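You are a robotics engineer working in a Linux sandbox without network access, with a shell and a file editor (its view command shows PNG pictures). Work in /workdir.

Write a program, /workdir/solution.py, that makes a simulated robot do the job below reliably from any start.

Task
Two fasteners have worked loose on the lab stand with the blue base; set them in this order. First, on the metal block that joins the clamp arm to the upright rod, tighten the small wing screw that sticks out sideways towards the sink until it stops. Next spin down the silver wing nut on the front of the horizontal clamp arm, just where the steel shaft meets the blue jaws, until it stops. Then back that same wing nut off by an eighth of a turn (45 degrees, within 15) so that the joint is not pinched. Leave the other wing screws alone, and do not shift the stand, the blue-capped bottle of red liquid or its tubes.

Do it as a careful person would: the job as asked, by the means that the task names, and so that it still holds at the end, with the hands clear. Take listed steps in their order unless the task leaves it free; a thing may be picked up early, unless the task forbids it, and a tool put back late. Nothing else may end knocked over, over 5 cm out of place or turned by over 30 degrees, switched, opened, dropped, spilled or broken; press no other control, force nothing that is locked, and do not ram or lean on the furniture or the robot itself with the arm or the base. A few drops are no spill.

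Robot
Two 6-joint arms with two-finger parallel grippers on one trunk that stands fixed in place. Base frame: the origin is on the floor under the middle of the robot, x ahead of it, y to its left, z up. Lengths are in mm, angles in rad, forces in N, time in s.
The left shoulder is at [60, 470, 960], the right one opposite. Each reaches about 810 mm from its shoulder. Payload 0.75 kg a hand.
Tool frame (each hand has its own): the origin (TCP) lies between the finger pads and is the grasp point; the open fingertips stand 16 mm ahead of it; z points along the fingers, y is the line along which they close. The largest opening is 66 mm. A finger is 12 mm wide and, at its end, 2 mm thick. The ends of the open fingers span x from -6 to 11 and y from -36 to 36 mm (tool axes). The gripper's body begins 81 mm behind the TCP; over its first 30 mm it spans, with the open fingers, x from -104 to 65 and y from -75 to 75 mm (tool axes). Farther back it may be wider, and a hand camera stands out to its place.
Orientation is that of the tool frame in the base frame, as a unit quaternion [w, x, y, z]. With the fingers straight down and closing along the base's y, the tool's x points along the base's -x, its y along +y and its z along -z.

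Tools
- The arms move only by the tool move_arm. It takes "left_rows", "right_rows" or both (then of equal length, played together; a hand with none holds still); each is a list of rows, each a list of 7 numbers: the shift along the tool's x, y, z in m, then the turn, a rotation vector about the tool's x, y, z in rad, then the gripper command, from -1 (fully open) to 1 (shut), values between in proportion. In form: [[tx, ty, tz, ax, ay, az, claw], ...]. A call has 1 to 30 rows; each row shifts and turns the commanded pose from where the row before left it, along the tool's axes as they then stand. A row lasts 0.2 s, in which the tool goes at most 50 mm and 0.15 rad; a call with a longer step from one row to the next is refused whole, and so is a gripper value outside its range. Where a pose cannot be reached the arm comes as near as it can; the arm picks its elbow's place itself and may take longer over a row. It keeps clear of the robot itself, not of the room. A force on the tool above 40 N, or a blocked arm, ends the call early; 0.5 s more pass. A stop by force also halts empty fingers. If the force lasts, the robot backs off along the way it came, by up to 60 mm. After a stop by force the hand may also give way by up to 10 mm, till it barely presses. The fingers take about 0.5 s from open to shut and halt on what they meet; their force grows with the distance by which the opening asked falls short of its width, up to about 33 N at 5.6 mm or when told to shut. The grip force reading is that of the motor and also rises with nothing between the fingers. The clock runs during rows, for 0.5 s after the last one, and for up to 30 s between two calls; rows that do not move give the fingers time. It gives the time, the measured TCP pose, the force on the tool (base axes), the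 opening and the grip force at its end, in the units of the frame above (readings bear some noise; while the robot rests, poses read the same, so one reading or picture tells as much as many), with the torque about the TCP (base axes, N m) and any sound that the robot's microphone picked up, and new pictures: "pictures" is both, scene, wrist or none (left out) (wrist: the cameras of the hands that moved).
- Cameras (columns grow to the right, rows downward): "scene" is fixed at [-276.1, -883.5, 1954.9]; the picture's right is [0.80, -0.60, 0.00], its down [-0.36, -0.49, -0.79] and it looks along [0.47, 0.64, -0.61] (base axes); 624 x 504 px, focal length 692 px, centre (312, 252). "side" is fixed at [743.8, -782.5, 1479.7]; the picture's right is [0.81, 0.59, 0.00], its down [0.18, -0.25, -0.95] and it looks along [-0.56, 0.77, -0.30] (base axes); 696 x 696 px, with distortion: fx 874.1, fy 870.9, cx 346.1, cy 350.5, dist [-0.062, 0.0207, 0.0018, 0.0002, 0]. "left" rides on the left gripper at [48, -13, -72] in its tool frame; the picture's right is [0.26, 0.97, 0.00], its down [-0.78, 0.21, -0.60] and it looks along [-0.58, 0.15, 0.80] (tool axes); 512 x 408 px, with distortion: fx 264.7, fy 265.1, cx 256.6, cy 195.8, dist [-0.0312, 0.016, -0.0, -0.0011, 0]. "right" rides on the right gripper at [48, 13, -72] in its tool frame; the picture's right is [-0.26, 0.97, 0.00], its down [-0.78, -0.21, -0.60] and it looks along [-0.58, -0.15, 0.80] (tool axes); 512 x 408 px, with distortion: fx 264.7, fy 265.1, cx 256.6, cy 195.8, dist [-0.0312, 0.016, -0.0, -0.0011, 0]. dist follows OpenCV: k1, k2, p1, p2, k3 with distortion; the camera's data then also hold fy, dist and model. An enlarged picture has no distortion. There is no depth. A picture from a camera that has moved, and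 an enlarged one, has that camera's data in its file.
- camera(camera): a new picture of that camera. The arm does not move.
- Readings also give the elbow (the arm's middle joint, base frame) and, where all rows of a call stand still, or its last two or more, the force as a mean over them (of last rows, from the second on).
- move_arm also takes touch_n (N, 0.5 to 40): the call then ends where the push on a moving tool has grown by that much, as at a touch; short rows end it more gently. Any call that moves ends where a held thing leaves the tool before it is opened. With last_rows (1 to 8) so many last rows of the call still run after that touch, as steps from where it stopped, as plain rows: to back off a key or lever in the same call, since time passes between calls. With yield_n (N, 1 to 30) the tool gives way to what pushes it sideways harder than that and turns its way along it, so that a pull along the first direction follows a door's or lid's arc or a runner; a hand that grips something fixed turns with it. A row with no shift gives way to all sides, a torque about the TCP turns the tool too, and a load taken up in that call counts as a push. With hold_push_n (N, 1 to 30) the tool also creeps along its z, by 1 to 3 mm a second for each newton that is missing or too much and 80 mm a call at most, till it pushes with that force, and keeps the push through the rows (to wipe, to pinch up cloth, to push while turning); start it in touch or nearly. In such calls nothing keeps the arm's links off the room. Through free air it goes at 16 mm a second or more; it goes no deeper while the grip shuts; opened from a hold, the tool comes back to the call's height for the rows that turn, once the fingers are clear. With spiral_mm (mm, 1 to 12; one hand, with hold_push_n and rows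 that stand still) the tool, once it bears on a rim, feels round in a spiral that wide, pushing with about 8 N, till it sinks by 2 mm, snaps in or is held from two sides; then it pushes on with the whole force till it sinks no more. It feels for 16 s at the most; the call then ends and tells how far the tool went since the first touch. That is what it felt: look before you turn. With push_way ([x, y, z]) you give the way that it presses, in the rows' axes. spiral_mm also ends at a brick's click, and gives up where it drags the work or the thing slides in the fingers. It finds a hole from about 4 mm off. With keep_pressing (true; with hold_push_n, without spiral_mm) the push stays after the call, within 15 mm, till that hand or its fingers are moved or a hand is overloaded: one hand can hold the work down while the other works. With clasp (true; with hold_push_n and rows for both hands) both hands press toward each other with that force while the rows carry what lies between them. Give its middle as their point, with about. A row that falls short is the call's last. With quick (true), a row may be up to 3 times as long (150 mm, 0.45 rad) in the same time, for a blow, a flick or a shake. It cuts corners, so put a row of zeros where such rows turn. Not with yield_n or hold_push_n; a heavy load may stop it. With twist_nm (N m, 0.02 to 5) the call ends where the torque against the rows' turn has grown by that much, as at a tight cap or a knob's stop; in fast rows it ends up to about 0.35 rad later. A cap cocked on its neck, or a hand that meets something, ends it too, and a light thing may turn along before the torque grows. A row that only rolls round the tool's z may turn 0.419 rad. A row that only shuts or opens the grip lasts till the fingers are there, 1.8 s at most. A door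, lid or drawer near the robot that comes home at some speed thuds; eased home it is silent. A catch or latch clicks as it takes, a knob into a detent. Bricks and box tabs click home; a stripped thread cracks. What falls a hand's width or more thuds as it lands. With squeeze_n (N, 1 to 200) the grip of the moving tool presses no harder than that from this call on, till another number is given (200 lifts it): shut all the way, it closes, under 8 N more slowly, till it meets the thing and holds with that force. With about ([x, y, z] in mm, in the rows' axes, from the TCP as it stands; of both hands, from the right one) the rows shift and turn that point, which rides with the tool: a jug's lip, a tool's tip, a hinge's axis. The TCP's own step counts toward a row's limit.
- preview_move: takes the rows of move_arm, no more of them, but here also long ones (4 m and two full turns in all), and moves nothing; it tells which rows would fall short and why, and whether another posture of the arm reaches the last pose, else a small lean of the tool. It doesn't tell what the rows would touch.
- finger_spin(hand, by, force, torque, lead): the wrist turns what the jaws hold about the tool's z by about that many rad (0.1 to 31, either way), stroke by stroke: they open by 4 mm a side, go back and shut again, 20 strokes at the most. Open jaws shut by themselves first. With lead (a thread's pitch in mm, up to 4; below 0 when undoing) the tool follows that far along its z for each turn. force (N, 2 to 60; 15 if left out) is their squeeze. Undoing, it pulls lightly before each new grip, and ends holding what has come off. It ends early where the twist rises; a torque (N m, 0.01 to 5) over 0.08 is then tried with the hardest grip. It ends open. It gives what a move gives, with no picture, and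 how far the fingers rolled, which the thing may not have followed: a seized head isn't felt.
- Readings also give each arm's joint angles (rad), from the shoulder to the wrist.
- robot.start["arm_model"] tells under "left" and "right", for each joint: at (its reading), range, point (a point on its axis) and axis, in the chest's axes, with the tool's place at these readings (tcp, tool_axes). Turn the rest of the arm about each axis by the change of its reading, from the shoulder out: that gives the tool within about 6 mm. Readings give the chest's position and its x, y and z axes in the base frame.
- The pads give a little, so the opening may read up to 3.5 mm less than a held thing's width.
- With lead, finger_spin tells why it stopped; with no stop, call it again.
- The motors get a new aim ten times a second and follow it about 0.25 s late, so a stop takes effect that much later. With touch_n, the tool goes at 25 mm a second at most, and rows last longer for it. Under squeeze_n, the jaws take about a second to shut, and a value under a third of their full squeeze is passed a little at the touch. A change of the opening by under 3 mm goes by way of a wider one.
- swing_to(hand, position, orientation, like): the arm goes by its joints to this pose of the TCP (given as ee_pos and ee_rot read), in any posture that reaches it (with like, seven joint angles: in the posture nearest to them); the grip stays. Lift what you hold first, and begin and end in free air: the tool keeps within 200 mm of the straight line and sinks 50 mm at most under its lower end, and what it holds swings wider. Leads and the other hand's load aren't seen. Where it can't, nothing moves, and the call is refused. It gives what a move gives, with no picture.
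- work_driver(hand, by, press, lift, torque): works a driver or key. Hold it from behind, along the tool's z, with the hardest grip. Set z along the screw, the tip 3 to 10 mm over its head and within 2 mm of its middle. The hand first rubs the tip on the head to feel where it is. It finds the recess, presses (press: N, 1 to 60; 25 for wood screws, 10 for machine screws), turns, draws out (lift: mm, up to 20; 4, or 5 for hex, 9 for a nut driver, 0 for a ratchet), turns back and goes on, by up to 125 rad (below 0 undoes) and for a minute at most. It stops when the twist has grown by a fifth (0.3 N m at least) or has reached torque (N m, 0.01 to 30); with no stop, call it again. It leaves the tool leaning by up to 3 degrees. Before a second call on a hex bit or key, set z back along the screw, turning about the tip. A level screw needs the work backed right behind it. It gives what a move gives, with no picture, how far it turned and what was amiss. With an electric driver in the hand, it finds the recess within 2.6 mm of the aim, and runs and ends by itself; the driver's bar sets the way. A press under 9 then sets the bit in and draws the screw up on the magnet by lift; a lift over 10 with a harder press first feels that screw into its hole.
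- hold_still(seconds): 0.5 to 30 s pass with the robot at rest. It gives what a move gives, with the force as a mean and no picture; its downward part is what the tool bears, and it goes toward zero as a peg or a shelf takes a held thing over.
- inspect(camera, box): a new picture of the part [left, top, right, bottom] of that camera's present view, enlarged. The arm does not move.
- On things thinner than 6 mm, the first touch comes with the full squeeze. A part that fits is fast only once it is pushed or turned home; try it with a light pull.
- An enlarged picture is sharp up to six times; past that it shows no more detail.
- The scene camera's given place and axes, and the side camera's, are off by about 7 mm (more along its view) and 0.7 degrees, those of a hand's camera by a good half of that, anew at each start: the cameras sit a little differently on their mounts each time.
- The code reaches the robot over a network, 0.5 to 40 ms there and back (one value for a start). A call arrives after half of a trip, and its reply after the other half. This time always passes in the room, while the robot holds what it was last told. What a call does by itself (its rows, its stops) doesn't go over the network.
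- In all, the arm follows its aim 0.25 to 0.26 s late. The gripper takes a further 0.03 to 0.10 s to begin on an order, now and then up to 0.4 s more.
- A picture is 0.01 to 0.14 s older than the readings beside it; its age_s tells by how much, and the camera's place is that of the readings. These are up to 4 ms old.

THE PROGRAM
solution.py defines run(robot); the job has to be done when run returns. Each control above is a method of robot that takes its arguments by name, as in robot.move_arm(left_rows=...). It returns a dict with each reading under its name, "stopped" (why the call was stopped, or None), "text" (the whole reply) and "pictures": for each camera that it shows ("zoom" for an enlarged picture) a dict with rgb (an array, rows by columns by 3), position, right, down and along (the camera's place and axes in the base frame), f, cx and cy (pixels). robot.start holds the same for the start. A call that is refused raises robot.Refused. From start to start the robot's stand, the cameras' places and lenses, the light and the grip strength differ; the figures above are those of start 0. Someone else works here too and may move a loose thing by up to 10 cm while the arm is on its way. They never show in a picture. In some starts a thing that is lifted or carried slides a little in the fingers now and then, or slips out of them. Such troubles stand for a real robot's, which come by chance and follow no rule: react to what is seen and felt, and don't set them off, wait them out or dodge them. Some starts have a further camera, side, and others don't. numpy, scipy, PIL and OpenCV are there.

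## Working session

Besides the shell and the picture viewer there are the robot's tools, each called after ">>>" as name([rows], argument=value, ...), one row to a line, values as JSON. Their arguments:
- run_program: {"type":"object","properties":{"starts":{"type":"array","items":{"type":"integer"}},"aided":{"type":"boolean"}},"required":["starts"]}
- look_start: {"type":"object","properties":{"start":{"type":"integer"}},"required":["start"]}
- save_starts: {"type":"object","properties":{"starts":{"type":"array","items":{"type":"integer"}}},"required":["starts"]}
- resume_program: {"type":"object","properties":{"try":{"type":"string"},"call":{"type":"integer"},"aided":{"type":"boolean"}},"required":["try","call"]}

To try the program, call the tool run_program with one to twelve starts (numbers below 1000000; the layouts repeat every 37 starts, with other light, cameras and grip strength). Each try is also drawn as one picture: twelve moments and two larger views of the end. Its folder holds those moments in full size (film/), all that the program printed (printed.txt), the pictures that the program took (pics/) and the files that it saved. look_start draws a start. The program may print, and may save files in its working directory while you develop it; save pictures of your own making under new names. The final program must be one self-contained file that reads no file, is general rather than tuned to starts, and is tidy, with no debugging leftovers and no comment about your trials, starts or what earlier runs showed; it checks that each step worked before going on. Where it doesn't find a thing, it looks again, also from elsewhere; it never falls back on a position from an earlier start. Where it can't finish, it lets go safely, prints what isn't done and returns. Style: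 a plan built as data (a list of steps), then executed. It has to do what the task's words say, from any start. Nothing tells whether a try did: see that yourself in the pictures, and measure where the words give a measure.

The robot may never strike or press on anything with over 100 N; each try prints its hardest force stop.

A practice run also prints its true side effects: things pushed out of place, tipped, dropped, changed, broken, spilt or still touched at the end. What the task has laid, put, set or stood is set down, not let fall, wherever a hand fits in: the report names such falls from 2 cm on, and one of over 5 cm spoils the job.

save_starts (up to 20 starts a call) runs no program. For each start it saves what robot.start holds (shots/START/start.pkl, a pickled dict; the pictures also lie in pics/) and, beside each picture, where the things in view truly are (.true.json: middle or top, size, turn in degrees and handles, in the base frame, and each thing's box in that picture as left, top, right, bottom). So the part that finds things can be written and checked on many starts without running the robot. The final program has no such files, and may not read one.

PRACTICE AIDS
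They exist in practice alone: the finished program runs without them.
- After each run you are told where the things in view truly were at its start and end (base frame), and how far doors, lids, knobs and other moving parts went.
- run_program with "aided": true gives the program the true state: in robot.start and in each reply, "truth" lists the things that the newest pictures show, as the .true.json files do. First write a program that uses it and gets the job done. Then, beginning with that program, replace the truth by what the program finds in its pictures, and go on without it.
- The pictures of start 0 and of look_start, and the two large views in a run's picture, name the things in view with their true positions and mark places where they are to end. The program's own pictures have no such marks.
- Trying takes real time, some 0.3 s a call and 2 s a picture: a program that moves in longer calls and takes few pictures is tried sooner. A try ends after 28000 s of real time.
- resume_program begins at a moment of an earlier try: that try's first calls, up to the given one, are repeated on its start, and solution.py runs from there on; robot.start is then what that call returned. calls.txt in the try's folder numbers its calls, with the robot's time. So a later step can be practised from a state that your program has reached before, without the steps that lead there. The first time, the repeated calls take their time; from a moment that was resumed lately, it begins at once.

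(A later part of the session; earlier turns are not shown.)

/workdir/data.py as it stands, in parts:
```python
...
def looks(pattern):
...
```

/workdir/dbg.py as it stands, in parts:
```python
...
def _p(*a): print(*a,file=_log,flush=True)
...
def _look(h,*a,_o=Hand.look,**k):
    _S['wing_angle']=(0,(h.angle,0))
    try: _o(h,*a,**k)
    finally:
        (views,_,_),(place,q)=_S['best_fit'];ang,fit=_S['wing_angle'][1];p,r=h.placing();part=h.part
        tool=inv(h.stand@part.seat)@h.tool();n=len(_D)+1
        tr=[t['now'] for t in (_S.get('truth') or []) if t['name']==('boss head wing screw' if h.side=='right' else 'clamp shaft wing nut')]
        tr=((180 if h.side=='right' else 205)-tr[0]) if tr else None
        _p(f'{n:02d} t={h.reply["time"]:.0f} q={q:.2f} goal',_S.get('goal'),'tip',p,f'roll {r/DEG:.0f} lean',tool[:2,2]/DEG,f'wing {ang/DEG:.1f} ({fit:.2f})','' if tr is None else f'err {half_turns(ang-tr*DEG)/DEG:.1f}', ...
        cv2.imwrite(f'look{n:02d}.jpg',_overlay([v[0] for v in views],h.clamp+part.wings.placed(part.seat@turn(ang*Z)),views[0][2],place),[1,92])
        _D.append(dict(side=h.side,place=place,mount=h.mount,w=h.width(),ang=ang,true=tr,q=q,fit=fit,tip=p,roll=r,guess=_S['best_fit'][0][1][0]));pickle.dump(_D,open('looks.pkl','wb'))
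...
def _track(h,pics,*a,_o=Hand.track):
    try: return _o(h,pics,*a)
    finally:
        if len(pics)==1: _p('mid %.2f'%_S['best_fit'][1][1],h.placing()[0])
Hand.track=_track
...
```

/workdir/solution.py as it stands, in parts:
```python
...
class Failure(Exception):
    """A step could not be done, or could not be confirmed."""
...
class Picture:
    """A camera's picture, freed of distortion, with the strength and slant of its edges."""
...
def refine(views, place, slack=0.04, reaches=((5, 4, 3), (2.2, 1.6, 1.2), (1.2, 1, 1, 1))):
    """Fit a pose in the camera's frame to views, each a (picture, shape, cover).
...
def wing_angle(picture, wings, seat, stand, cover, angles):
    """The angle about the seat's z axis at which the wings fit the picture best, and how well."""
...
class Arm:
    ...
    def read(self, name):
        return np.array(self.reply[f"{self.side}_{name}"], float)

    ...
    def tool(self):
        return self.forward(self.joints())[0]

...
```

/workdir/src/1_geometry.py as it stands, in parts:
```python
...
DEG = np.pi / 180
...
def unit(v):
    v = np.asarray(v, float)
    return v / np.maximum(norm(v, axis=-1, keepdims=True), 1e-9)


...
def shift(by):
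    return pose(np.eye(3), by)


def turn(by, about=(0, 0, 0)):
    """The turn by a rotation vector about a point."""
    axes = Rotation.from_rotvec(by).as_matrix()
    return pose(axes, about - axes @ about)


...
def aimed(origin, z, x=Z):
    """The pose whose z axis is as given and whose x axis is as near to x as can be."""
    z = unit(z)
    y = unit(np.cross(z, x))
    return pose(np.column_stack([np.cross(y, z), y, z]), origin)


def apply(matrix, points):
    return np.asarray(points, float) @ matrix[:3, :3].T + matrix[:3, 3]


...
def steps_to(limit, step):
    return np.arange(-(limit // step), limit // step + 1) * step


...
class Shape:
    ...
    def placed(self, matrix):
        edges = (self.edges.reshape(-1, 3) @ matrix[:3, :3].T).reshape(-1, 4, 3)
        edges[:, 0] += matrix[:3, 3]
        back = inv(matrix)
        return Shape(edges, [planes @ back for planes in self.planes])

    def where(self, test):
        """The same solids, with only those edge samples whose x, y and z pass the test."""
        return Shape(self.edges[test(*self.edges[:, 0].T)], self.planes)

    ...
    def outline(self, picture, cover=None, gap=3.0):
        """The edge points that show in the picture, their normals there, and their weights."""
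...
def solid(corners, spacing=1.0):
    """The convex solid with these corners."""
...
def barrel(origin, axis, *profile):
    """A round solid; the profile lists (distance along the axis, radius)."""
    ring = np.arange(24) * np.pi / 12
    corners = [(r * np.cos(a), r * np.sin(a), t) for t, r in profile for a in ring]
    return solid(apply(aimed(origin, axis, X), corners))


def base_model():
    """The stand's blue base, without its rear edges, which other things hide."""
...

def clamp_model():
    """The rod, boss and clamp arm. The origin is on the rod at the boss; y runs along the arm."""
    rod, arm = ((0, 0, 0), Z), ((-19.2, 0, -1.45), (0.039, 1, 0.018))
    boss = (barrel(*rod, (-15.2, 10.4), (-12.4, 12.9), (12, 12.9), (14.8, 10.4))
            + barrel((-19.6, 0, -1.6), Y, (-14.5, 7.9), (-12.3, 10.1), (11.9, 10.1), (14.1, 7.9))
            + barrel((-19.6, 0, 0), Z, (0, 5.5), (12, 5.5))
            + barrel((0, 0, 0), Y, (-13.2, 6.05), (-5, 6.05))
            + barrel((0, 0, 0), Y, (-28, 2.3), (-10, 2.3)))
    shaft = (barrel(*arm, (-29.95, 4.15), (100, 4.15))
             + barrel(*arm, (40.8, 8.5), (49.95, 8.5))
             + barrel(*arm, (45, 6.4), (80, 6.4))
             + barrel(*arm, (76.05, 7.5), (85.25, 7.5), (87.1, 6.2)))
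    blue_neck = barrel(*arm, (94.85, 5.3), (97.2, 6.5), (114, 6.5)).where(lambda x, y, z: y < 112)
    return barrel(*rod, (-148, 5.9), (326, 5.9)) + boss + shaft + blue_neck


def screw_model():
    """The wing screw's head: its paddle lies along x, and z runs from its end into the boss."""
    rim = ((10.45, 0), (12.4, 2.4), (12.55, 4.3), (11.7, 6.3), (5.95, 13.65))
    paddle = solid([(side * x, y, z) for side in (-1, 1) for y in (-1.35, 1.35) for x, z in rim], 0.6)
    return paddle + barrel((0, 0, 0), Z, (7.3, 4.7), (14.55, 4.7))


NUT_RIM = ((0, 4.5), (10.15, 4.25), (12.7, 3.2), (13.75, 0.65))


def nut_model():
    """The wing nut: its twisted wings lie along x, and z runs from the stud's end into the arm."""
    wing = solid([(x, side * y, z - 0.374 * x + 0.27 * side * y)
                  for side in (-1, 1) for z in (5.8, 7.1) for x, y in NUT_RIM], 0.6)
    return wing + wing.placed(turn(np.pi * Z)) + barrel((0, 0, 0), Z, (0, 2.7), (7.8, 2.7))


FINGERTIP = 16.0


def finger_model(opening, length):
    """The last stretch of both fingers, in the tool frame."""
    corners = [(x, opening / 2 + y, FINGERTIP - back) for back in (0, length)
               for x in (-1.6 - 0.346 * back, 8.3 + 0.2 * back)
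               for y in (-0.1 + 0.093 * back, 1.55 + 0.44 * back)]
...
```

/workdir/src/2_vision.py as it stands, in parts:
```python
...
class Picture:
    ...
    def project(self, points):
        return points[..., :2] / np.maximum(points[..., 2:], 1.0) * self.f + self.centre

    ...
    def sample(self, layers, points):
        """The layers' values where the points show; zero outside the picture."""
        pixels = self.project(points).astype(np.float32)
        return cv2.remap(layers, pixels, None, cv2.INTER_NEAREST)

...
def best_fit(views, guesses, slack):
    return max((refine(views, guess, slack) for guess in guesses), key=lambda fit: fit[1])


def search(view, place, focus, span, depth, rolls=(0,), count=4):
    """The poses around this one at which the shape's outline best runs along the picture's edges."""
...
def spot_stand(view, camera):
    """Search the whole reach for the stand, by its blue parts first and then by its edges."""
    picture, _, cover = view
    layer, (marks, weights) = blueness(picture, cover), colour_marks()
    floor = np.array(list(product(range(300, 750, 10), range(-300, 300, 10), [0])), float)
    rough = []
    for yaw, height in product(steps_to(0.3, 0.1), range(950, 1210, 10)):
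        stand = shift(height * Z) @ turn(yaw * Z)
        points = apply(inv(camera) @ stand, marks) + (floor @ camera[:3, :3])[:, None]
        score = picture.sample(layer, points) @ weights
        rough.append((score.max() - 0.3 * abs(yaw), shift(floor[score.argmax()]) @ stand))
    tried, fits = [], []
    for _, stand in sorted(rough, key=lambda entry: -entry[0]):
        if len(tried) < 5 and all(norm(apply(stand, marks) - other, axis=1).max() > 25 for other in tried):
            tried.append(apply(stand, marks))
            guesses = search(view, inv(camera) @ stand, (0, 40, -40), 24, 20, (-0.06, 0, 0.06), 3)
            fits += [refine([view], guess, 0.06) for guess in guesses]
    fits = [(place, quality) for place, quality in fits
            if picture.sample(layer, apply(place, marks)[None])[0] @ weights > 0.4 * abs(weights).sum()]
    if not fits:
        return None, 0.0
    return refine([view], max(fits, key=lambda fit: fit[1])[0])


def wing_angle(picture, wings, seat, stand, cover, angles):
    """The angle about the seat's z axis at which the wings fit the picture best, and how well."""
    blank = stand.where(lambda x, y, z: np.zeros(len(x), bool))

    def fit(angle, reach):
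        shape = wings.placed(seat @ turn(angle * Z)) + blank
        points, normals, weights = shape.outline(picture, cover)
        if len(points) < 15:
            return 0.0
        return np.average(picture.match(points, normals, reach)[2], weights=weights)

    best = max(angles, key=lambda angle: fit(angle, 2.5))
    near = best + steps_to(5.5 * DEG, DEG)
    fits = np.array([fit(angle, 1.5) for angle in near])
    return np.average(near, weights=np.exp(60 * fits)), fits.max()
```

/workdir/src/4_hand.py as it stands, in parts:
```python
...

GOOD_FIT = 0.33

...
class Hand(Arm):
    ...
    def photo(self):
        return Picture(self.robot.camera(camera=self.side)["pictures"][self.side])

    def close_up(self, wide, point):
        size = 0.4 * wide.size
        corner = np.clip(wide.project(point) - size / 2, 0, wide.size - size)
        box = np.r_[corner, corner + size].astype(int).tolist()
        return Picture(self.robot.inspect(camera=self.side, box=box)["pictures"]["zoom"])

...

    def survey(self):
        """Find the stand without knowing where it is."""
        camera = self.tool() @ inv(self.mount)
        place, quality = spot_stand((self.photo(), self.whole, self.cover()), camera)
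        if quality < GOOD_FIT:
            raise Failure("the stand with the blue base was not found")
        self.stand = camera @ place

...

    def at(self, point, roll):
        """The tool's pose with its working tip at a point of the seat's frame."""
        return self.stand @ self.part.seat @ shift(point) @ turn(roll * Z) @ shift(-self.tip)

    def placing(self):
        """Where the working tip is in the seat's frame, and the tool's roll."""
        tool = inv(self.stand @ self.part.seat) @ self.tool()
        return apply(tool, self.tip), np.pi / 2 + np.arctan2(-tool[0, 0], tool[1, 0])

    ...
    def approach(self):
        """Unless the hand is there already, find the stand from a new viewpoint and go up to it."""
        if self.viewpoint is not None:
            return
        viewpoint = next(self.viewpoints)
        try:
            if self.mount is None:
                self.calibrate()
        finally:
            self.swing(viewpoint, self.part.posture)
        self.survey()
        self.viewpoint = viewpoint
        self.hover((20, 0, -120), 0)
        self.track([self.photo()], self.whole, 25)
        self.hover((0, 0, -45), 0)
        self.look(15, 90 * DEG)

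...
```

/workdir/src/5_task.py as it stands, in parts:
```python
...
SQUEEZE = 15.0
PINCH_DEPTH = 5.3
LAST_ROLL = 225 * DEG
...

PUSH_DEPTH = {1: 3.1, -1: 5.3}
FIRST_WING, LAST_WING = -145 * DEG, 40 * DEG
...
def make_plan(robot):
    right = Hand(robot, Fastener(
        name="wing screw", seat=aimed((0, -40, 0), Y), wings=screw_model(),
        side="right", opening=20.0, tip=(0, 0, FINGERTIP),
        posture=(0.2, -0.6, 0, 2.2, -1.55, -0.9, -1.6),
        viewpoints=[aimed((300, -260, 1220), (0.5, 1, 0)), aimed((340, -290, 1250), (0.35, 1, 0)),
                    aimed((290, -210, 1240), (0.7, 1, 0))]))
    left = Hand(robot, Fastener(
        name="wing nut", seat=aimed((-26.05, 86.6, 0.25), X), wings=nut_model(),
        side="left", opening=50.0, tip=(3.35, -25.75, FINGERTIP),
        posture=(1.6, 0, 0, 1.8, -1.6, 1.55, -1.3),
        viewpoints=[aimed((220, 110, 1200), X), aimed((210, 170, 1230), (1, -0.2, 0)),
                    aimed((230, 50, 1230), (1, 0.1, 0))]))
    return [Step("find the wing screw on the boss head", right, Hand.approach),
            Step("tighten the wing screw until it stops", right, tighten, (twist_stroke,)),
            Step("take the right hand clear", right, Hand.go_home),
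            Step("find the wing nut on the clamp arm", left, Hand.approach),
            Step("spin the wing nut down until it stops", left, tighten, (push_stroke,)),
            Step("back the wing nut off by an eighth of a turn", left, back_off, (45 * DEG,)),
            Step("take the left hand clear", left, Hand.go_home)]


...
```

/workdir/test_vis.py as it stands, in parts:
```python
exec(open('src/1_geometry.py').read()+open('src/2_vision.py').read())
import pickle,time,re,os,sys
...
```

```bash
cd /workdir && cp solution.py old_sol.py && python3 - <<'E'
import re
s=open('src/1_geometry.py').read()
a=s.index('def clamp_model():');b=s.index('FINGERTIP = 16.0')
new='''def clamp_model():
    """The rod, boss and clamp arm. The origin is on the rod at the boss; y runs along the arm."""
    rod, screw, bolt = ((0, 0, 0), Z), ((0, 0, 0), Y), ((-19.7, 0, 0), Z)
    arm = (-19.5, 0, -1.7), (0.03, 1, 0.01)
    boss = (barrel(*rod, (-16.15, 9.1), (-14.7, 11.65), (-12.2, 13.1),
                   (11.2, 13.1), (13.7, 11.65), (15.2, 9.1))
            + barrel((-19.7, 0, -1.75), Y, (-14.7, 7.9), (-12.7, 10.2), (12.25, 10.2), (14.25, 7.9))
            + barrel(*bolt, (0, 5.7), (11.9, 5.7))
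            + barrel(*bolt, (10, 2.1), (19, 2.1))
            + barrel(*bolt, (17.5, 4.45), (21.2, 4.45))
            + barrel(*screw, (-13, 5.95), (-5, 5.95))
            + barrel(*screw, (-28, 2.7), (-10, 2.7)))
    shaft = (barrel(*arm, (-30.5, 4.15), (100, 4.15))
             + barrel(*arm, (40.6, 8.5), (49.8, 8.5))
             + barrel(*arm, (45, 6.3), (80, 6.3))
             + barrel(*arm, (75.9, 7.4), (84.65, 7.4), (87.05, 6.3)))
    blue_neck = barrel(*arm, (94.4, 4.95), (97.05, 6.5), (114, 6.5)).where(lambda x, y, z: y < 112)
    return barrel(*rod, (-148, 5.9), (326, 5.9)) + boss + shaft + blue_neck


def screw_model():
    """The wing screw's head: its paddle lies along x, and z runs from its end into the boss."""
    rim = ((10.7, 0), (12.95, 3.8), (11.55, 6.65), (6, 14.5))
    paddle = solid([(side * x, y, z) for side in (-1, 1) for y in (-1.4, 1.4) for x, z in rim], 0.6)
    return paddle + barrel((0, 0, 0), Z, (7.5, 4.75), (15.15, 4.75))


NUT_RIM = ((0, 4.5), (10.15, 4.25), (12.7, 3.2), (13.75, 0.65))


def nut_model():
    """The wing nut: its twisted wings lie along x, and z runs from the stud's end into the arm."""
    rim = ((2.45, 2.6), (10.35, 3.75), (12.6, 3.6), (13.8, 1.1),
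           (13.45, -0.9), (12.35, -2.8), (10.2, -3.9), (2.35, -4.15))
    face = np.array([(x, y, 5.95 - 0.36 * x + 0.315 * y) for x, y in rim])
    wing = solid(np.vstack([face, face + (0.33, -0.29, 0.93)]), 0.6)
    return wing + wing.placed(turn(np.pi * Z)) + barrel((0, 0, 0), Z, (0, 2.65), (7.8, 2.65))


'''
open('src/1_geometry.py','w').write(s[:a]+new+s[b:])
s=open('src/5_task.py').read()
s=s.replace('aimed((0, -40, 0), Y)','aimed((0, -40.65, 0), Y)').replace('(-26.05, 86.6, 0.25)','(-26.85, 86.4, -1.2)')
open('src/5_task.py','w').write(s)
E
cat src/[1-5]*.py > new_sol.py
cat > ev.py <<'E'
import sys,importlib,data,numpy as np,pickle
from numpy.linalg import inv
np.set_printoptions(precision=2,suppress=True,linewidth=200)
S=importlib.import_module(sys.argv[1]);DEG=S.DEG
class R: start=pickle.load(open('shots/0/start.pkl','rb'))
pl=S.make_plan(R);H={'right':pl[0].hand,'left':pl[-1].hand}
L=[l for l in data.looks(sys.argv[2]) if l['true'] is not None]
out=[]
for l in L[::int(sys.argv[3])]:
    h=H[l['side']];part=h.part;pics=[S.Picture(data.cam(f)) for f in l['files']];cover=S.finger_model(l['w'],78).placed(l['mount'])
    place,q1=S.refine([(p,h.clamp,cover) for p in pics],l['place'],.02)
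    a1,f1=S.wing_angle(pics[1],part.wings,place@part.seat,h.clamp.placed(place),cover,l['true']*DEG+2*DEG+S.steps_to(25*DEG,3.9*DEG))
    sh=h.clamp+part.wings.placed(part.seat@S.turn(a1*S.Z))
    place,q2=S.refine([(p,sh,cover) for p in pics],place,.02)
    a2,f2=S.wing_angle(pics[1],part.wings,place@part.seat,h.clamp.placed(place),cover,[a1])
    tip=S.apply(inv(place@part.seat)@l['mount'],h.tip)
    out.append(dict(name=l['name'],side=l['side'],q1=q1,q2=q2,f1=f1,f2=f2,e1=a1/DEG-l['true'],e2=a2/DEG-l['true'],tip=tip,roll=l['roll']/DEG,true=l['true'],place=place))
pickle.dump(out,open('ev_'+sys.argv[1]+'.pkl','wb'))
for side in H:
    o=[x for x in out if x['side']==side];print(side,len(o))
    for k in('q1','q2','f1','f2','e1','e2'): v=np.array([x[k] for x in o]);print('  ',k,np.percentile(v,[0,5,50,95,100]),'sd %.2f'%v.std())
E
export OMP_NUM_THREADS=1 OPENBLAS_NUM_THREADS=1; time (python3 ev.py old_sol '01[2-4]_*' 2 > a.txt & python3 ev.py new_sol '01[2-4]_*' 2 > b.txt; wait); cat a.txt b.txt
python3 - <<'E'
import pickle,numpy as np
A,B=[pickle.load(open(f'/workdir/ev_{n}_sol.pkl','rb')) for n in('old','new')]
for side,lo,hi in(('right',-99,45),('right',45,300),('left',-99,-5),('left',5,200)):
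    d=np.array([b['tip']-a['tip'] for a,b in zip(A,B) if a['side']==side and a['tip'][2]>-5 and lo<a['roll']<hi]);print(side,lo,len(d),d.mean(0).round(2) if len(d) else '',d.std(0).round(2) if len(d) else '')
E
```

```text
mismatch runs/012_start5 13 14
right 52
   q1 [0.12 0.32 0.42 0.5  0.51] sd 0.07
   q2 [0.13 0.39 0.47 0.53 0.56] sd 0.07
   f1 [0.16 0.33 0.54 0.6  0.63] sd 0.10
   f2 [0.17 0.48 0.58 0.62 0.64] sd 0.08
   e1 [-2.31 -1.52 -0.45  2.03  9.67] sd 1.84
   e2 [-1.59 -1.05 -0.26  2.06  8.62] sd 1.67
left 132
   q1 [0.38 0.41 0.45 0.5  0.53] sd 0.03
   q2 [0.38 0.41 0.46 0.5  0.52] sd 0.03
   f1 [0.31 0.35 0.42 0.49 0.54] sd 0.04
   f2 [0.32 0.36 0.45 0.52 0.56] sd 0.05
   e1 [-2.71 -1.88 -0.01  3.45  4.31] sd 1.62
   e2 [-2.55 -1.34  0.09  3.44  4.25] sd 1.55
mismatch runs/012_start5 13 14
right 52
   q1 [0.11 0.36 0.44 0.5  0.53] sd 0.07
   q2 [0.14 0.44 0.5  0.54 0.54] sd 0.07
   f1 [0.17 0.35 0.51 0.6  0.64] sd 0.10
   f2 [0.18 0.47 0.59 0.64 0.67] sd 0.09
   e1 [-1.95 -1.83 -0.35  0.94 12.67] sd 2.33
   e2 [-1.04 -0.96 -0.26  1.08 12.6 ] sd 2.21
left 132
   q1 [0.38 0.43 0.49 0.54 0.55] sd 0.04
   q2 [0.41 0.43 0.49 0.54 0.55] sd 0.04
   f1 [0.4  0.41 0.47 0.53 0.59] sd 0.04
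   f2 [0.41 0.43 0.49 0.55 0.6 ] sd 0.04
   e1 [-2.64 -1.88 -0.63  0.43  1.3 ] sd 0.74
   e2 [-2.29 -1.54 -0.49  0.54  1.41] sd 0.70
right -99 0  
right 45 21 [-0.22  0.22 -0.39] [0.24 0.22 0.31]
left -99 56 [ 0.48 -0.1  -0.54] [0.19 0.16 0.27]
left 5 45 [0.23 0.1  0.47] [0.08 0.06 0.27]
real	1m6.489s
user	2m4.848s
sys	0m4.714s
```

```bash
cd /workdir && python3 - <<'E'
import pickle,numpy as np
A,B=[pickle.load(open(f'/workdir/ev_{n}_sol.pkl','rb')) for n in('old','new')]
for a,b in sorted(zip(A,B),key=lambda x:min(x[1]['q1'],x[1]['f2']))[:12]:
    print(b['name'],b['side'],'roll %.0f'%b['roll'],*['%s %.2f>%.2f'%(k,a[k],b[k]) for k in('q1','q2','f2','e2')],b['tip'].round(1))
E
cat > ev2.py <<'E'
import sys,importlib,data,numpy as np,pickle
from numpy.linalg import inv,norm
np.set_printoptions(precision=2,suppress=True,linewidth=200)
import new_sol as S;DEG=S.DEG
class R: start=pickle.load(open('shots/0/start.pkl','rb'))
pl=S.make_plan(R);H={'right':pl[0].hand,'left':pl[-1].hand}
side=sys.argv[1];rng=np.random.default_rng(0)
L=[l for l in data.looks('01[3-4]_*') if l['true'] is not None and l['side']==side];L=[L[i] for i in rng.permutation(len(L))[:30]]
out=[]
for l in L:
    h=H[l['side']];part=h.part;pics=[S.Picture(data.cam(f)) for f in l['files']];cover=S.finger_model(l['w'],78).placed(l['mount'])
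    V=[(p,h.clamp,cover) for p in pics]
    place,q=S.refine(V,l['place'],.02);seat=(place@part.seat)[:3,3]
    for k in range(8):
        d=S.unit(rng.normal(size=3))*rng.uniform(2,15)
        p,qq=S.refine(V,S.shift(d)@S.turn(rng.normal(size=3)*.02,seat)@place,.02)
        out.append((norm((p@part.seat)[:3,3]-seat),qq,q))
o=np.array(out)
for lo,hi in((0,.7),(.7,1.5),(1.5,3),(3,6),(6,99)):
    m=(o[:,0]>=lo)&(o[:,0]<hi)
    if m.any(): print(side,lo,m.sum(),np.percentile(o[m,1],[0,50,90,100]),np.percentile(o[m,1]/o[m,2],[0,50,90,100]))
E
export OMP_NUM_THREADS=1 OPENBLAS_NUM_THREADS=1; python3 ev2.py left > a.txt & python3 ev2.py right > b.txt; wait; cat a.txt b.txt
```

```text
012_start5:10 right roll 129 q1 0.12>0.11 q2 0.13>0.14 f2 0.17>0.18 e2 5.56>12.60 [ 1.7 -2.7 12.6]
012_start5:12 right roll 130 q1 0.12>0.13 q2 0.14>0.14 f2 0.18>0.18 e2 8.62>9.02 [  1.   -0.  -32.5]
014_start7:7 right roll 129 q1 0.33>0.35 q2 0.41>0.45 f2 0.58>0.59 e2 -0.69>-0.49 [ 2.1  1.  -3.3]
014_start7:11 right roll 129 q1 0.32>0.36 q2 0.39>0.46 f2 0.55>0.63 e2 1.86>-0.21 [ 0.3  1.1 -3.3]
014_start7:3 right roll 129 q1 0.33>0.36 q2 0.38>0.45 f2 0.54>0.60 e2 2.29>-0.07 [ -2.8   1.5 -10.7]
013_start1:27 left roll -10 q1 0.38>0.38 q2 0.38>0.42 f2 0.35>0.48 e2 0.32>-1.22 [14.8 -7.2  4. ]
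013_start1:7 right roll 130 q1 0.38>0.39 q2 0.47>0.49 f2 0.60>0.62 e2 1.43>-0.64 [3.3 1.3 5.8]
013_start1:9 right roll 129 q1 0.37>0.41 q2 0.46>0.48 f2 0.60>0.60 e2 -0.65>-0.49 [0.7 0.9 5.6]
013_start1:29 left roll -9 q1 0.42>0.41 q2 0.42>0.42 f2 0.40>0.49 e2 2.14>0.97 [16.2 -3.   4.1]
012_start0:15 left roll -45 q1 0.45>0.47 q2 0.44>0.46 f2 0.33>0.41 e2 -0.84>-1.09 [  4.7 -14.8   2.9]
014_start4:23 left roll -11 q1 0.42>0.45 q2 0.43>0.43 f2 0.46>0.41 e2 3.13>-0.16 [ 21.1  -2.7 -31. ]
013_start2:5 right roll 130 q1 0.40>0.41 q2 0.47>0.49 f2 0.57>0.56 e2 -1.59>-1.04 [-0.7  0.2  4.6]
left 0 17 [0.28 0.47 0.51 0.52] [0.55 0.99 1.01 1.01]
left 0.7 5 [0.24 0.42 0.46 0.48] [0.49 0.87 0.89 0.9 ]
left 1.5 16 [0.14 0.26 0.39 0.4 ] [0.3  0.54 0.77 0.78]
left 3 38 [0.1  0.19 0.29 0.33] [0.21 0.39 0.59 0.7 ]
left 6 164 [0.09 0.16 0.22 0.31] [0.18 0.34 0.47 0.65]
right 0 24 [0.36 0.44 0.49 0.5 ] [0.9  0.99 1.   1.03]
right 0.7 5 [0.35 0.37 0.41 0.42] [0.84 0.88 0.93 0.94]
right 1.5 10 [0.18 0.28 0.32 0.4 ] [0.4  0.63 0.84 0.89]
right 3 29 [0.12 0.19 0.23 0.26] [0.31 0.44 0.54 0.55]
right 6 172 [0.08 0.14 0.19 0.29] [0.19 0.32 0.45 0.69]
```

```bash
cd /workdir && grep -H -E '^(survey|cal|mid)' runs/01[2-4]*/log.txt | sed -e 's/runs.//; s/.log.txt//' | awk '{printf "%s %s | ", $1,$2} NR%6==0{print ""}'; echo; cat runs/014_start7/log.txt | sed -e 's/F \[[^]]*\]//; s/  */ /g'; cat runs/014_start7/calls.txt | cut -c1-80 | head -30; ls runs/014_start7/pics | head -40
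```

```text
012_start0:cal 0.80 | 012_start0:survey 0.56 | 012_start0:mid 0.51 | 012_start0:cal 0.81 | 012_start0:survey 0.52 | 012_start0:mid 0.50 | 
012_start5:cal 0.82 | 012_start5:survey 0.56 | 012_start5:mid 0.53 | 012_start5:survey 0.44 | 012_start5:mid 0.56 | 012_start5:survey 0.33 | 
012_start5:survey 0.54 | 012_start5:mid 0.53 | 013_start1:cal 0.83 | 013_start1:survey 0.51 | 013_start1:mid 0.54 | 013_start1:survey 0.48 | 
013_start1:mid 0.53 | 013_start1:cal 0.74 | 013_start1:survey 0.47 | 013_start1:mid 0.46 | 013_start18:cal 0.80 | 013_start18:survey 0.53 | 
013_start18:mid 0.56 | 013_start18:cal 0.77 | 013_start18:survey 0.56 | 013_start18:mid 0.45 | 013_start2:cal 0.81 | 013_start2:survey 0.55 | 
013_start2:mid 0.53 | 013_start2:cal 0.81 | 013_start2:survey 0.48 | 013_start2:mid 0.52 | 013_start5:cal 0.82 | 013_start5:survey 0.56 | 
013_start5:mid 0.54 | 013_start5:cal 0.79 | 013_start5:survey 0.47 | 013_start5:mid 0.49 | 014_start1:cal 0.83 | 014_start1:survey 0.50 | 
014_start1:mid 0.53 | 014_start1:cal 0.74 | 014_start1:survey 0.46 | 014_start1:mid 0.45 | 014_start3:cal 0.82 | 014_start3:survey 0.56 | 
014_start3:mid 0.54 | 014_start3:cal 0.79 | 014_start3:survey 0.49 | 014_start3:mid 0.50 | 014_start4:cal 0.82 | 014_start4:survey 0.52 | 
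014_start4:mid 0.52 | 014_start4:cal 0.75 | 014_start4:survey 0.49 | 014_start4:mid 0.48 | 014_start6:cal 0.81 | 014_start6:survey 0.54 | 
014_start6:mid 0.54 | 014_start6:cal 0.80 | 014_start6:survey 0.50 | 014_start6:mid 0.48 | 014_start7:cal 0.79 | 014_start7:survey 0.49 | 
014_start7:mid 0.47 | 014_start7:survey 0.47 | 014_start7:mid 0.48 | 014_start7:survey 0.50 | 014_start7:mid 0.49 | 014_start7:survey 0.49 | 
014_start7:mid 0.48 | 
cal 0.79 [ 50. 10.3 -71.6]
survey 0.49 [ 513.8 21.3 1085.1]
mid 0.47 [ 20.2 -4.6 -118. ]
01 t=18 q=0.44 goal [ 0. 0. -45.] tip [ 5.5 0.6 -46.9] roll -0 lean [-0.6 0.3] wing -50.9 (0.53) err -0.9 w 65.6 seat [ 514.1 -22.2 1081.1]
02 t=24 q=0.41 goal [ 0. 0. -30.] tip [ 2.7 0.7 -31.5] roll 129 lean [-0.5 0.1] wing -50.4 (0.49) err -0.4 w 19.8 seat [ 513.9 -22.3 1080. ]
03 t=30 q=0.32 goal [ 0. 0. -10.] tip [-2.8 0.6 -9.7] roll 129 lean [-0.2 0. ] wing -50.4 (0.00) err -0.4 w 19.8 seat [ 513.9 -22.3 1080. ]
survey 0.47 [ 514.9 25.4 1087.6]
mid 0.48 [ 22.9 -1.8 -114.2]
04 t=49 q=0.44 goal [ 0. 0. -45.] tip [ 3.6 -0.1 -46.5] roll -0 lean [-0.8 0.1] wing -50.9 (0.55) err -0.9 w 65.6 seat [ 514.1 -22. 1080.9]
05 t=55 q=0.41 goal [ 0. 0. -30.] tip [ 2. 0.4 -30.4] roll 129 lean [-0.6 -0.1] wing -49.8 (0.48) err 0.2 w 19.7 seat [ 513.8 -22.2 1080.1]
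06 t=61 q=0.39 goal [ 0. 0. -10.] tip [ -4.4 1. -10.2] roll 130 lean [0. 0.5] wing -50.1 (0.56) err -0.1 w 19.7 seat [ 513.7 -22.1 1079.4]
07 t=66 q=0.32 goal [ 0. 0. -2.5] tip [ 2.5 -0.1 -2.9] roll 129 lean [1.4 1.1] wing -50.1 (0.00) err -0.1 w 19.7 seat [ 513.7 -22.1 1079.4]
survey 0.50 [ 512.3 25.1 1075.1]
mid 0.49 [ 10.7 -6.9 -112.3]
08 t=90 q=0.43 goal [ 0. 0. -45.] tip [ 3.8 -0.3 -47.2] roll -0 lean [-1.2 0.1] wing -50.9 (0.53) err -0.9 w 65.9 seat [ 514.1 -22. 1081. ]
09 t=95 q=0.42 goal [ 0. 0. -30.] tip [ 3.4 -0.3 -31.1] roll 129 lean [-0.5 0.2] wing -49.8 (0.49) err 0.2 w 20.0 seat [ 514. -21.9 1080. ]
10 t=101 q=0.40 goal [ 0. 0. -10.] tip [ 1.1 1.3 -10. ] roll 129 lean [0.5 0.2] wing -50.3 (0.59) err -0.3 w 20.0 seat [ 513.2 -22. 1080.1]
11 t=106 q=0.33 goal [ 0. 0. -2.5] tip [-0.2 0.6 -2.8] roll 129 lean [0.4 1.1] wing -50.3 (0.00) err -0.3 w 20.0 seat [ 513.2 -22. 1080.1]
survey 0.49 [ 513.7 22.4 1083.4]
mid 0.48 [ 24.2 -5.5 -119.4]
12 t=128 q=0.44 goal [ 0. 0. -45.] tip [ -1. 0.6 -45.5] roll -1 lean [-0.6 0. ] wing -50.7 (0.54) err -0.7 w 66.0 seat [ 514.4 -22. 1080.6]
13 t=134 q=0.40 goal [ 0. 0. -30.] tip [ 1.2 0.7 -30.9] roll 129 lean [-0.5 0. ] wing -50.1 (0.50) err -0.1 w 20.2 seat [ 513.7 -22.5 1079.9]
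14 t=138 q=0.33 goal [ 0. 0. -10.] tip [ -0.6 -0. -10.2] roll 129 lean [-0.1 -0. ] wing -50.1 (0.00) err -0.1 w 20.2 seat [ 513.7 -22.5 1079.9]
1 1.5 s move_arm
2 1.5 s camera
3 3.0 s move_arm
4 3.0 s inspect
5 4.4 s move_arm
6 4.4 s inspect
7 6.4 s move_arm
8 10.3 s swing_to
9 10.3 s camera
10 16.3 s move_arm
11 16.3 s camera
12 18.2 s move_arm
13 18.2 s camera
14 18.2 s inspect
15 23.7 s move_arm
16 23.7 s camera
17 23.7 s inspect
18 26.8 s move_arm
19 28.1 s move_arm
20 29.5 s move_arm
21 29.5 s camera
22 29.5 s inspect
23 31.0 s move_arm
24 35.6 s move_arm
25 37.3 s move_arm
26 40.7 s move_arm
27 41.8 s swing_to
28 41.8 s camera
29 47.5 s move_arm
30 47.5 s camera
000_left.json
000_left.png
000_right.json
000_right.png
000_scene.json
000_scene.png
000_side.json
000_side.png
002_right.json
002_right.png
004_zoom.json
004_zoom.png
006_zoom.json
006_zoom.png
010_right.json
010_right.png
013_right.json
013_right.png
015_right.json
015_right.png
016_zoom.json
016_zoom.png
019_right.json
019_right.png
020_zoom.json
020_zoom.png
025_right.json
025_right.png
026_zoom.json
026_zoom.png
034_right.json
034_right.png
037_right.json
037_right.png
039_right.json
039_right.png
040_zoom.json
040_zoom.png
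043_right.json
043_right.png
```

```bash
cd /workdir && cat > ev3.py <<'E'
import sys,data,numpy as np,pickle,glob,os,cv2,time
from numpy.linalg import inv,norm
np.set_printoptions(precision=2,suppress=True,linewidth=200)
import new_sol as S
whole=S.clamp_model()+S.base_model();ims=[]
for r in sorted(glob.glob('runs/'+sys.argv[1])):
    if not os.path.exists(r+'/looks.pkl'): continue
    mounts={d['side']:d['mount'] for d in pickle.load(open(r+'/looks.pkl','rb'))}
    calls=[l.split()[-1] for l in open(r+'/calls.txt')];fs=sorted([f for f in glob.glob(r+'/pics/*.png') if '000_' not in f],key=lambda f:int(os.path.basename(f).split('_')[0]))
    k=0
    for i,c in enumerate(calls):
        if c in('camera','inspect'):
            f=fs[k];k+=1
            if calls[i-1]=='swing_to':
                side=f.split('_')[-1][:-4];p=S.Picture(data.cam(f));cover=S.finger_model(66,78).placed(mounts[side]);t=time.time()
                place,q=S.spot_stand((p,whole,cover),p.place);print(f,'%.2f'%q,None if place is None else (p.place@place)[:3,3],'%.1fs'%(time.time()-t),flush=True)
                im=p.rgb[:,:,::-1].copy()
                if place is not None:
                    for u in p.project(whole.placed(place).outline(p,cover,4)[0]): im[int(u[1]),int(u[0])]=(0,255,0)
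                ims.append(im)
ims=(ims+[ims[0]*0]*6)[:6];cv2.imwrite('v/m.png',np.vstack([np.hstack(ims[:3]),np.hstack(ims[3:])]))
E
python3 ev3.py '012_*'
```

```text
runs/012_start0/pics/010_right.png 0.54 [ 474.82  -35.7  1067.1 ] 3.7s
runs/012_start0/pics/082_left.png 0.52 [ 456.39  -35.89 1063.53] 4.1s
runs/012_start5/pics/010_right.png 0.56 [ 420.76   18.48 1062.12] 2.6s
runs/012_start5/pics/048_right.png 0.52 [ 423.19   15.64 1054.88] 2.5s
runs/012_start5/pics/086_right.png 0.40 [ 426.42   23.16 1077.87] 2.5s
runs/012_start5/pics/088_right.png 0.54 [ 420.97   16.8  1064.8 ] 2.2s
```

View /workdir/v/m.png

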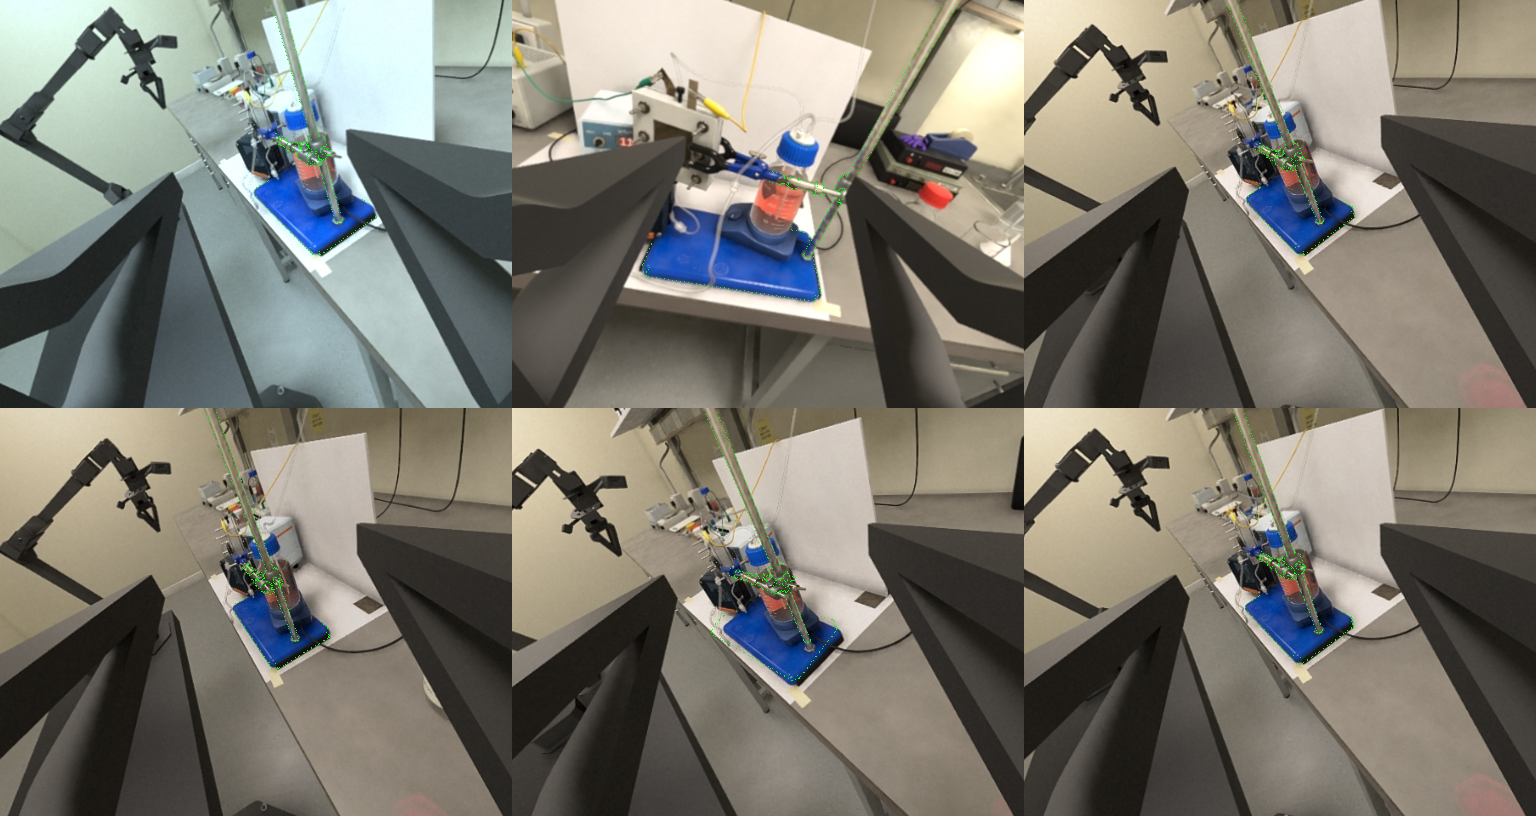

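```bash
cd /workdir && python3 - <<'E'
s=open('src/2_vision.py').read()
a=s.index('    tried, fits = [], []');b=s.index('def wing_angle')
s=s[:a]+'''    def fits_near(place):
        guesses = search(view, place, (0, 40, -40), 24, 20, (-0.06, 0, 0.06), 3)
        return [refine([view], guess, 0.06) for guess in [place] + guesses]

    def is_blue(place):
        colours = picture.sample(layer, apply(place, marks)[None])[0]
        return colours @ weights > 0.4 * abs(weights).sum()

    tried, fits = [], []
    for _, stand in sorted(rough, key=lambda entry: -entry[0]):
        points = apply(stand, marks)
        if len(tried) < 5 and all(norm(points - other, axis=1).max() > 25 for other in tried):
            tried.append(points)
            fits += [fit for fit in fits_near(inv(camera) @ stand) if is_blue(fit[0])]
    if not fits:
        return None, 0.0
    fits += fits_near(max(fits, key=lambda fit: fit[1])[0])
    return refine([view], max(fits, key=lambda fit: fit[1])[0])


'''+s[b:]
s=s.replace("@ stand))\n    def fits_near","@ stand))\n\n    def fits_near")
open('src/2_vision.py','w').write(s)

s=open('src/4_hand.py').read()
a=s.index('    def survey(self):');b=s.index('    def at(self')
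s=s[:a]+'''    def camera(self):
        return self.tool() @ inv(self.mount)

    def accept(self, place, quality):
        """Take this pose in the camera's frame for the stand's, provided that it fits well."""
        if quality < GOOD_FIT:
            raise Failure(f"the {self.side} camera does not make out the stand")
        self.stand = self.camera() @ place

    def survey(self):
        """Find the stand without knowing where it is."""
        self.accept(*spot_stand((self.photo(), self.whole, self.cover()), self.camera()))

    def track(self, pictures, shape, span):
        """The best fit of the shape to the pictures, within span of where the stand is expected."""
        cover, place = self.cover(), inv(self.camera()) @ self.stand
        views = [(picture, shape, cover) for picture in pictures]
        guesses = search(views[-1], place, self.part.seat[:3, 3], span, span)
        return best_fit(views, [place] + guesses, 0.02)

    def look(self, span=4.0, sweep=12 * DEG):
        """From near by, find the stand again, and the wings within sweep of their last angle."""
        seat, wings, cover = self.part.seat, self.part.wings, self.cover()
        for reach in (span, span + 12):
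            wide = self.photo()
            close = self.close_up(wide, (inv(self.camera()) @ self.stand @ seat)[:3, 3])
            place, _ = self.track([wide, close], self.clamp, reach)
            angle, _ = wing_angle(close, wings, place @ seat, self.clamp.placed(place), cover,
                                  self.angle + steps_to(sweep, 3.9 * DEG))
            shape = self.clamp + wings.placed(seat @ turn(angle * Z))
            place, quality = refine([(wide, shape, cover), (close, shape, cover)], place, 0.02)
            angle, fit = wing_angle(close, wings, place @ seat, self.clamp.placed(place), cover,
                                    [angle])
            if min(quality, fit) >= GOOD_FIT:
                self.accept(place, quality)
                self.angle = angle
                return
        raise Failure(f"the {self.side} camera does not make out the {self.part.name}")

'''+s[b:]
s=s.replace("        self.track([self.photo()], self.whole, 25)","        self.accept(*self.track([self.photo()], self.whole, 25))").replace("GOOD_FIT = 0.33","GOOD_FIT = 0.32")
open('src/4_hand.py','w').write(s)

s=open('src/5_task.py').read()
s=s.replace("PINCH_DEPTH = 5.3","PINCH_DEPTH = 5.0").replace("{1: 3.1, -1: 5.3}","{1: 2.7, -1: 5.7}")
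open('src/5_task.py','w').write(s)

s=open('dbg.py').read()
s=s.replace("(views,_,_),(place,q)=_S['best_fit'];","(views,_,_),(place,q)=_S['refine'];")
s=s.replace("_p('mid %.2f'%_S['best_fit'][1][1],h.placing()[0])","_p('mid %.2f'%_S['best_fit'][1][1],(h.camera()@_S['best_fit'][1][0])[:3,3])")
open('dbg.py','w').write(s)
E
cat src/[1-5]*.py > new_sol.py; python3 ev3.py '012_*';  cat src/[1-5]*.py dbg.py > solution.py
```

```text
runs/012_start0/pics/010_right.png 0.57 [ 474.55  -36.16 1067.36] 2.3s
runs/012_start0/pics/082_left.png 0.52 [ 456.28  -35.87 1063.67] 2.3s
runs/012_start5/pics/010_right.png 0.55 [ 420.87   18.74 1062.02] 2.2s
runs/012_start5/pics/048_right.png 0.52 [ 423.22   15.68 1054.78] 2.3s
runs/012_start5/pics/086_right.png 0.44 [ 426.2    20.58 1070.7 ] 2.6s
runs/012_start5/pics/088_right.png 0.54 [ 420.97   16.8  1064.8 ] 2.3s
```

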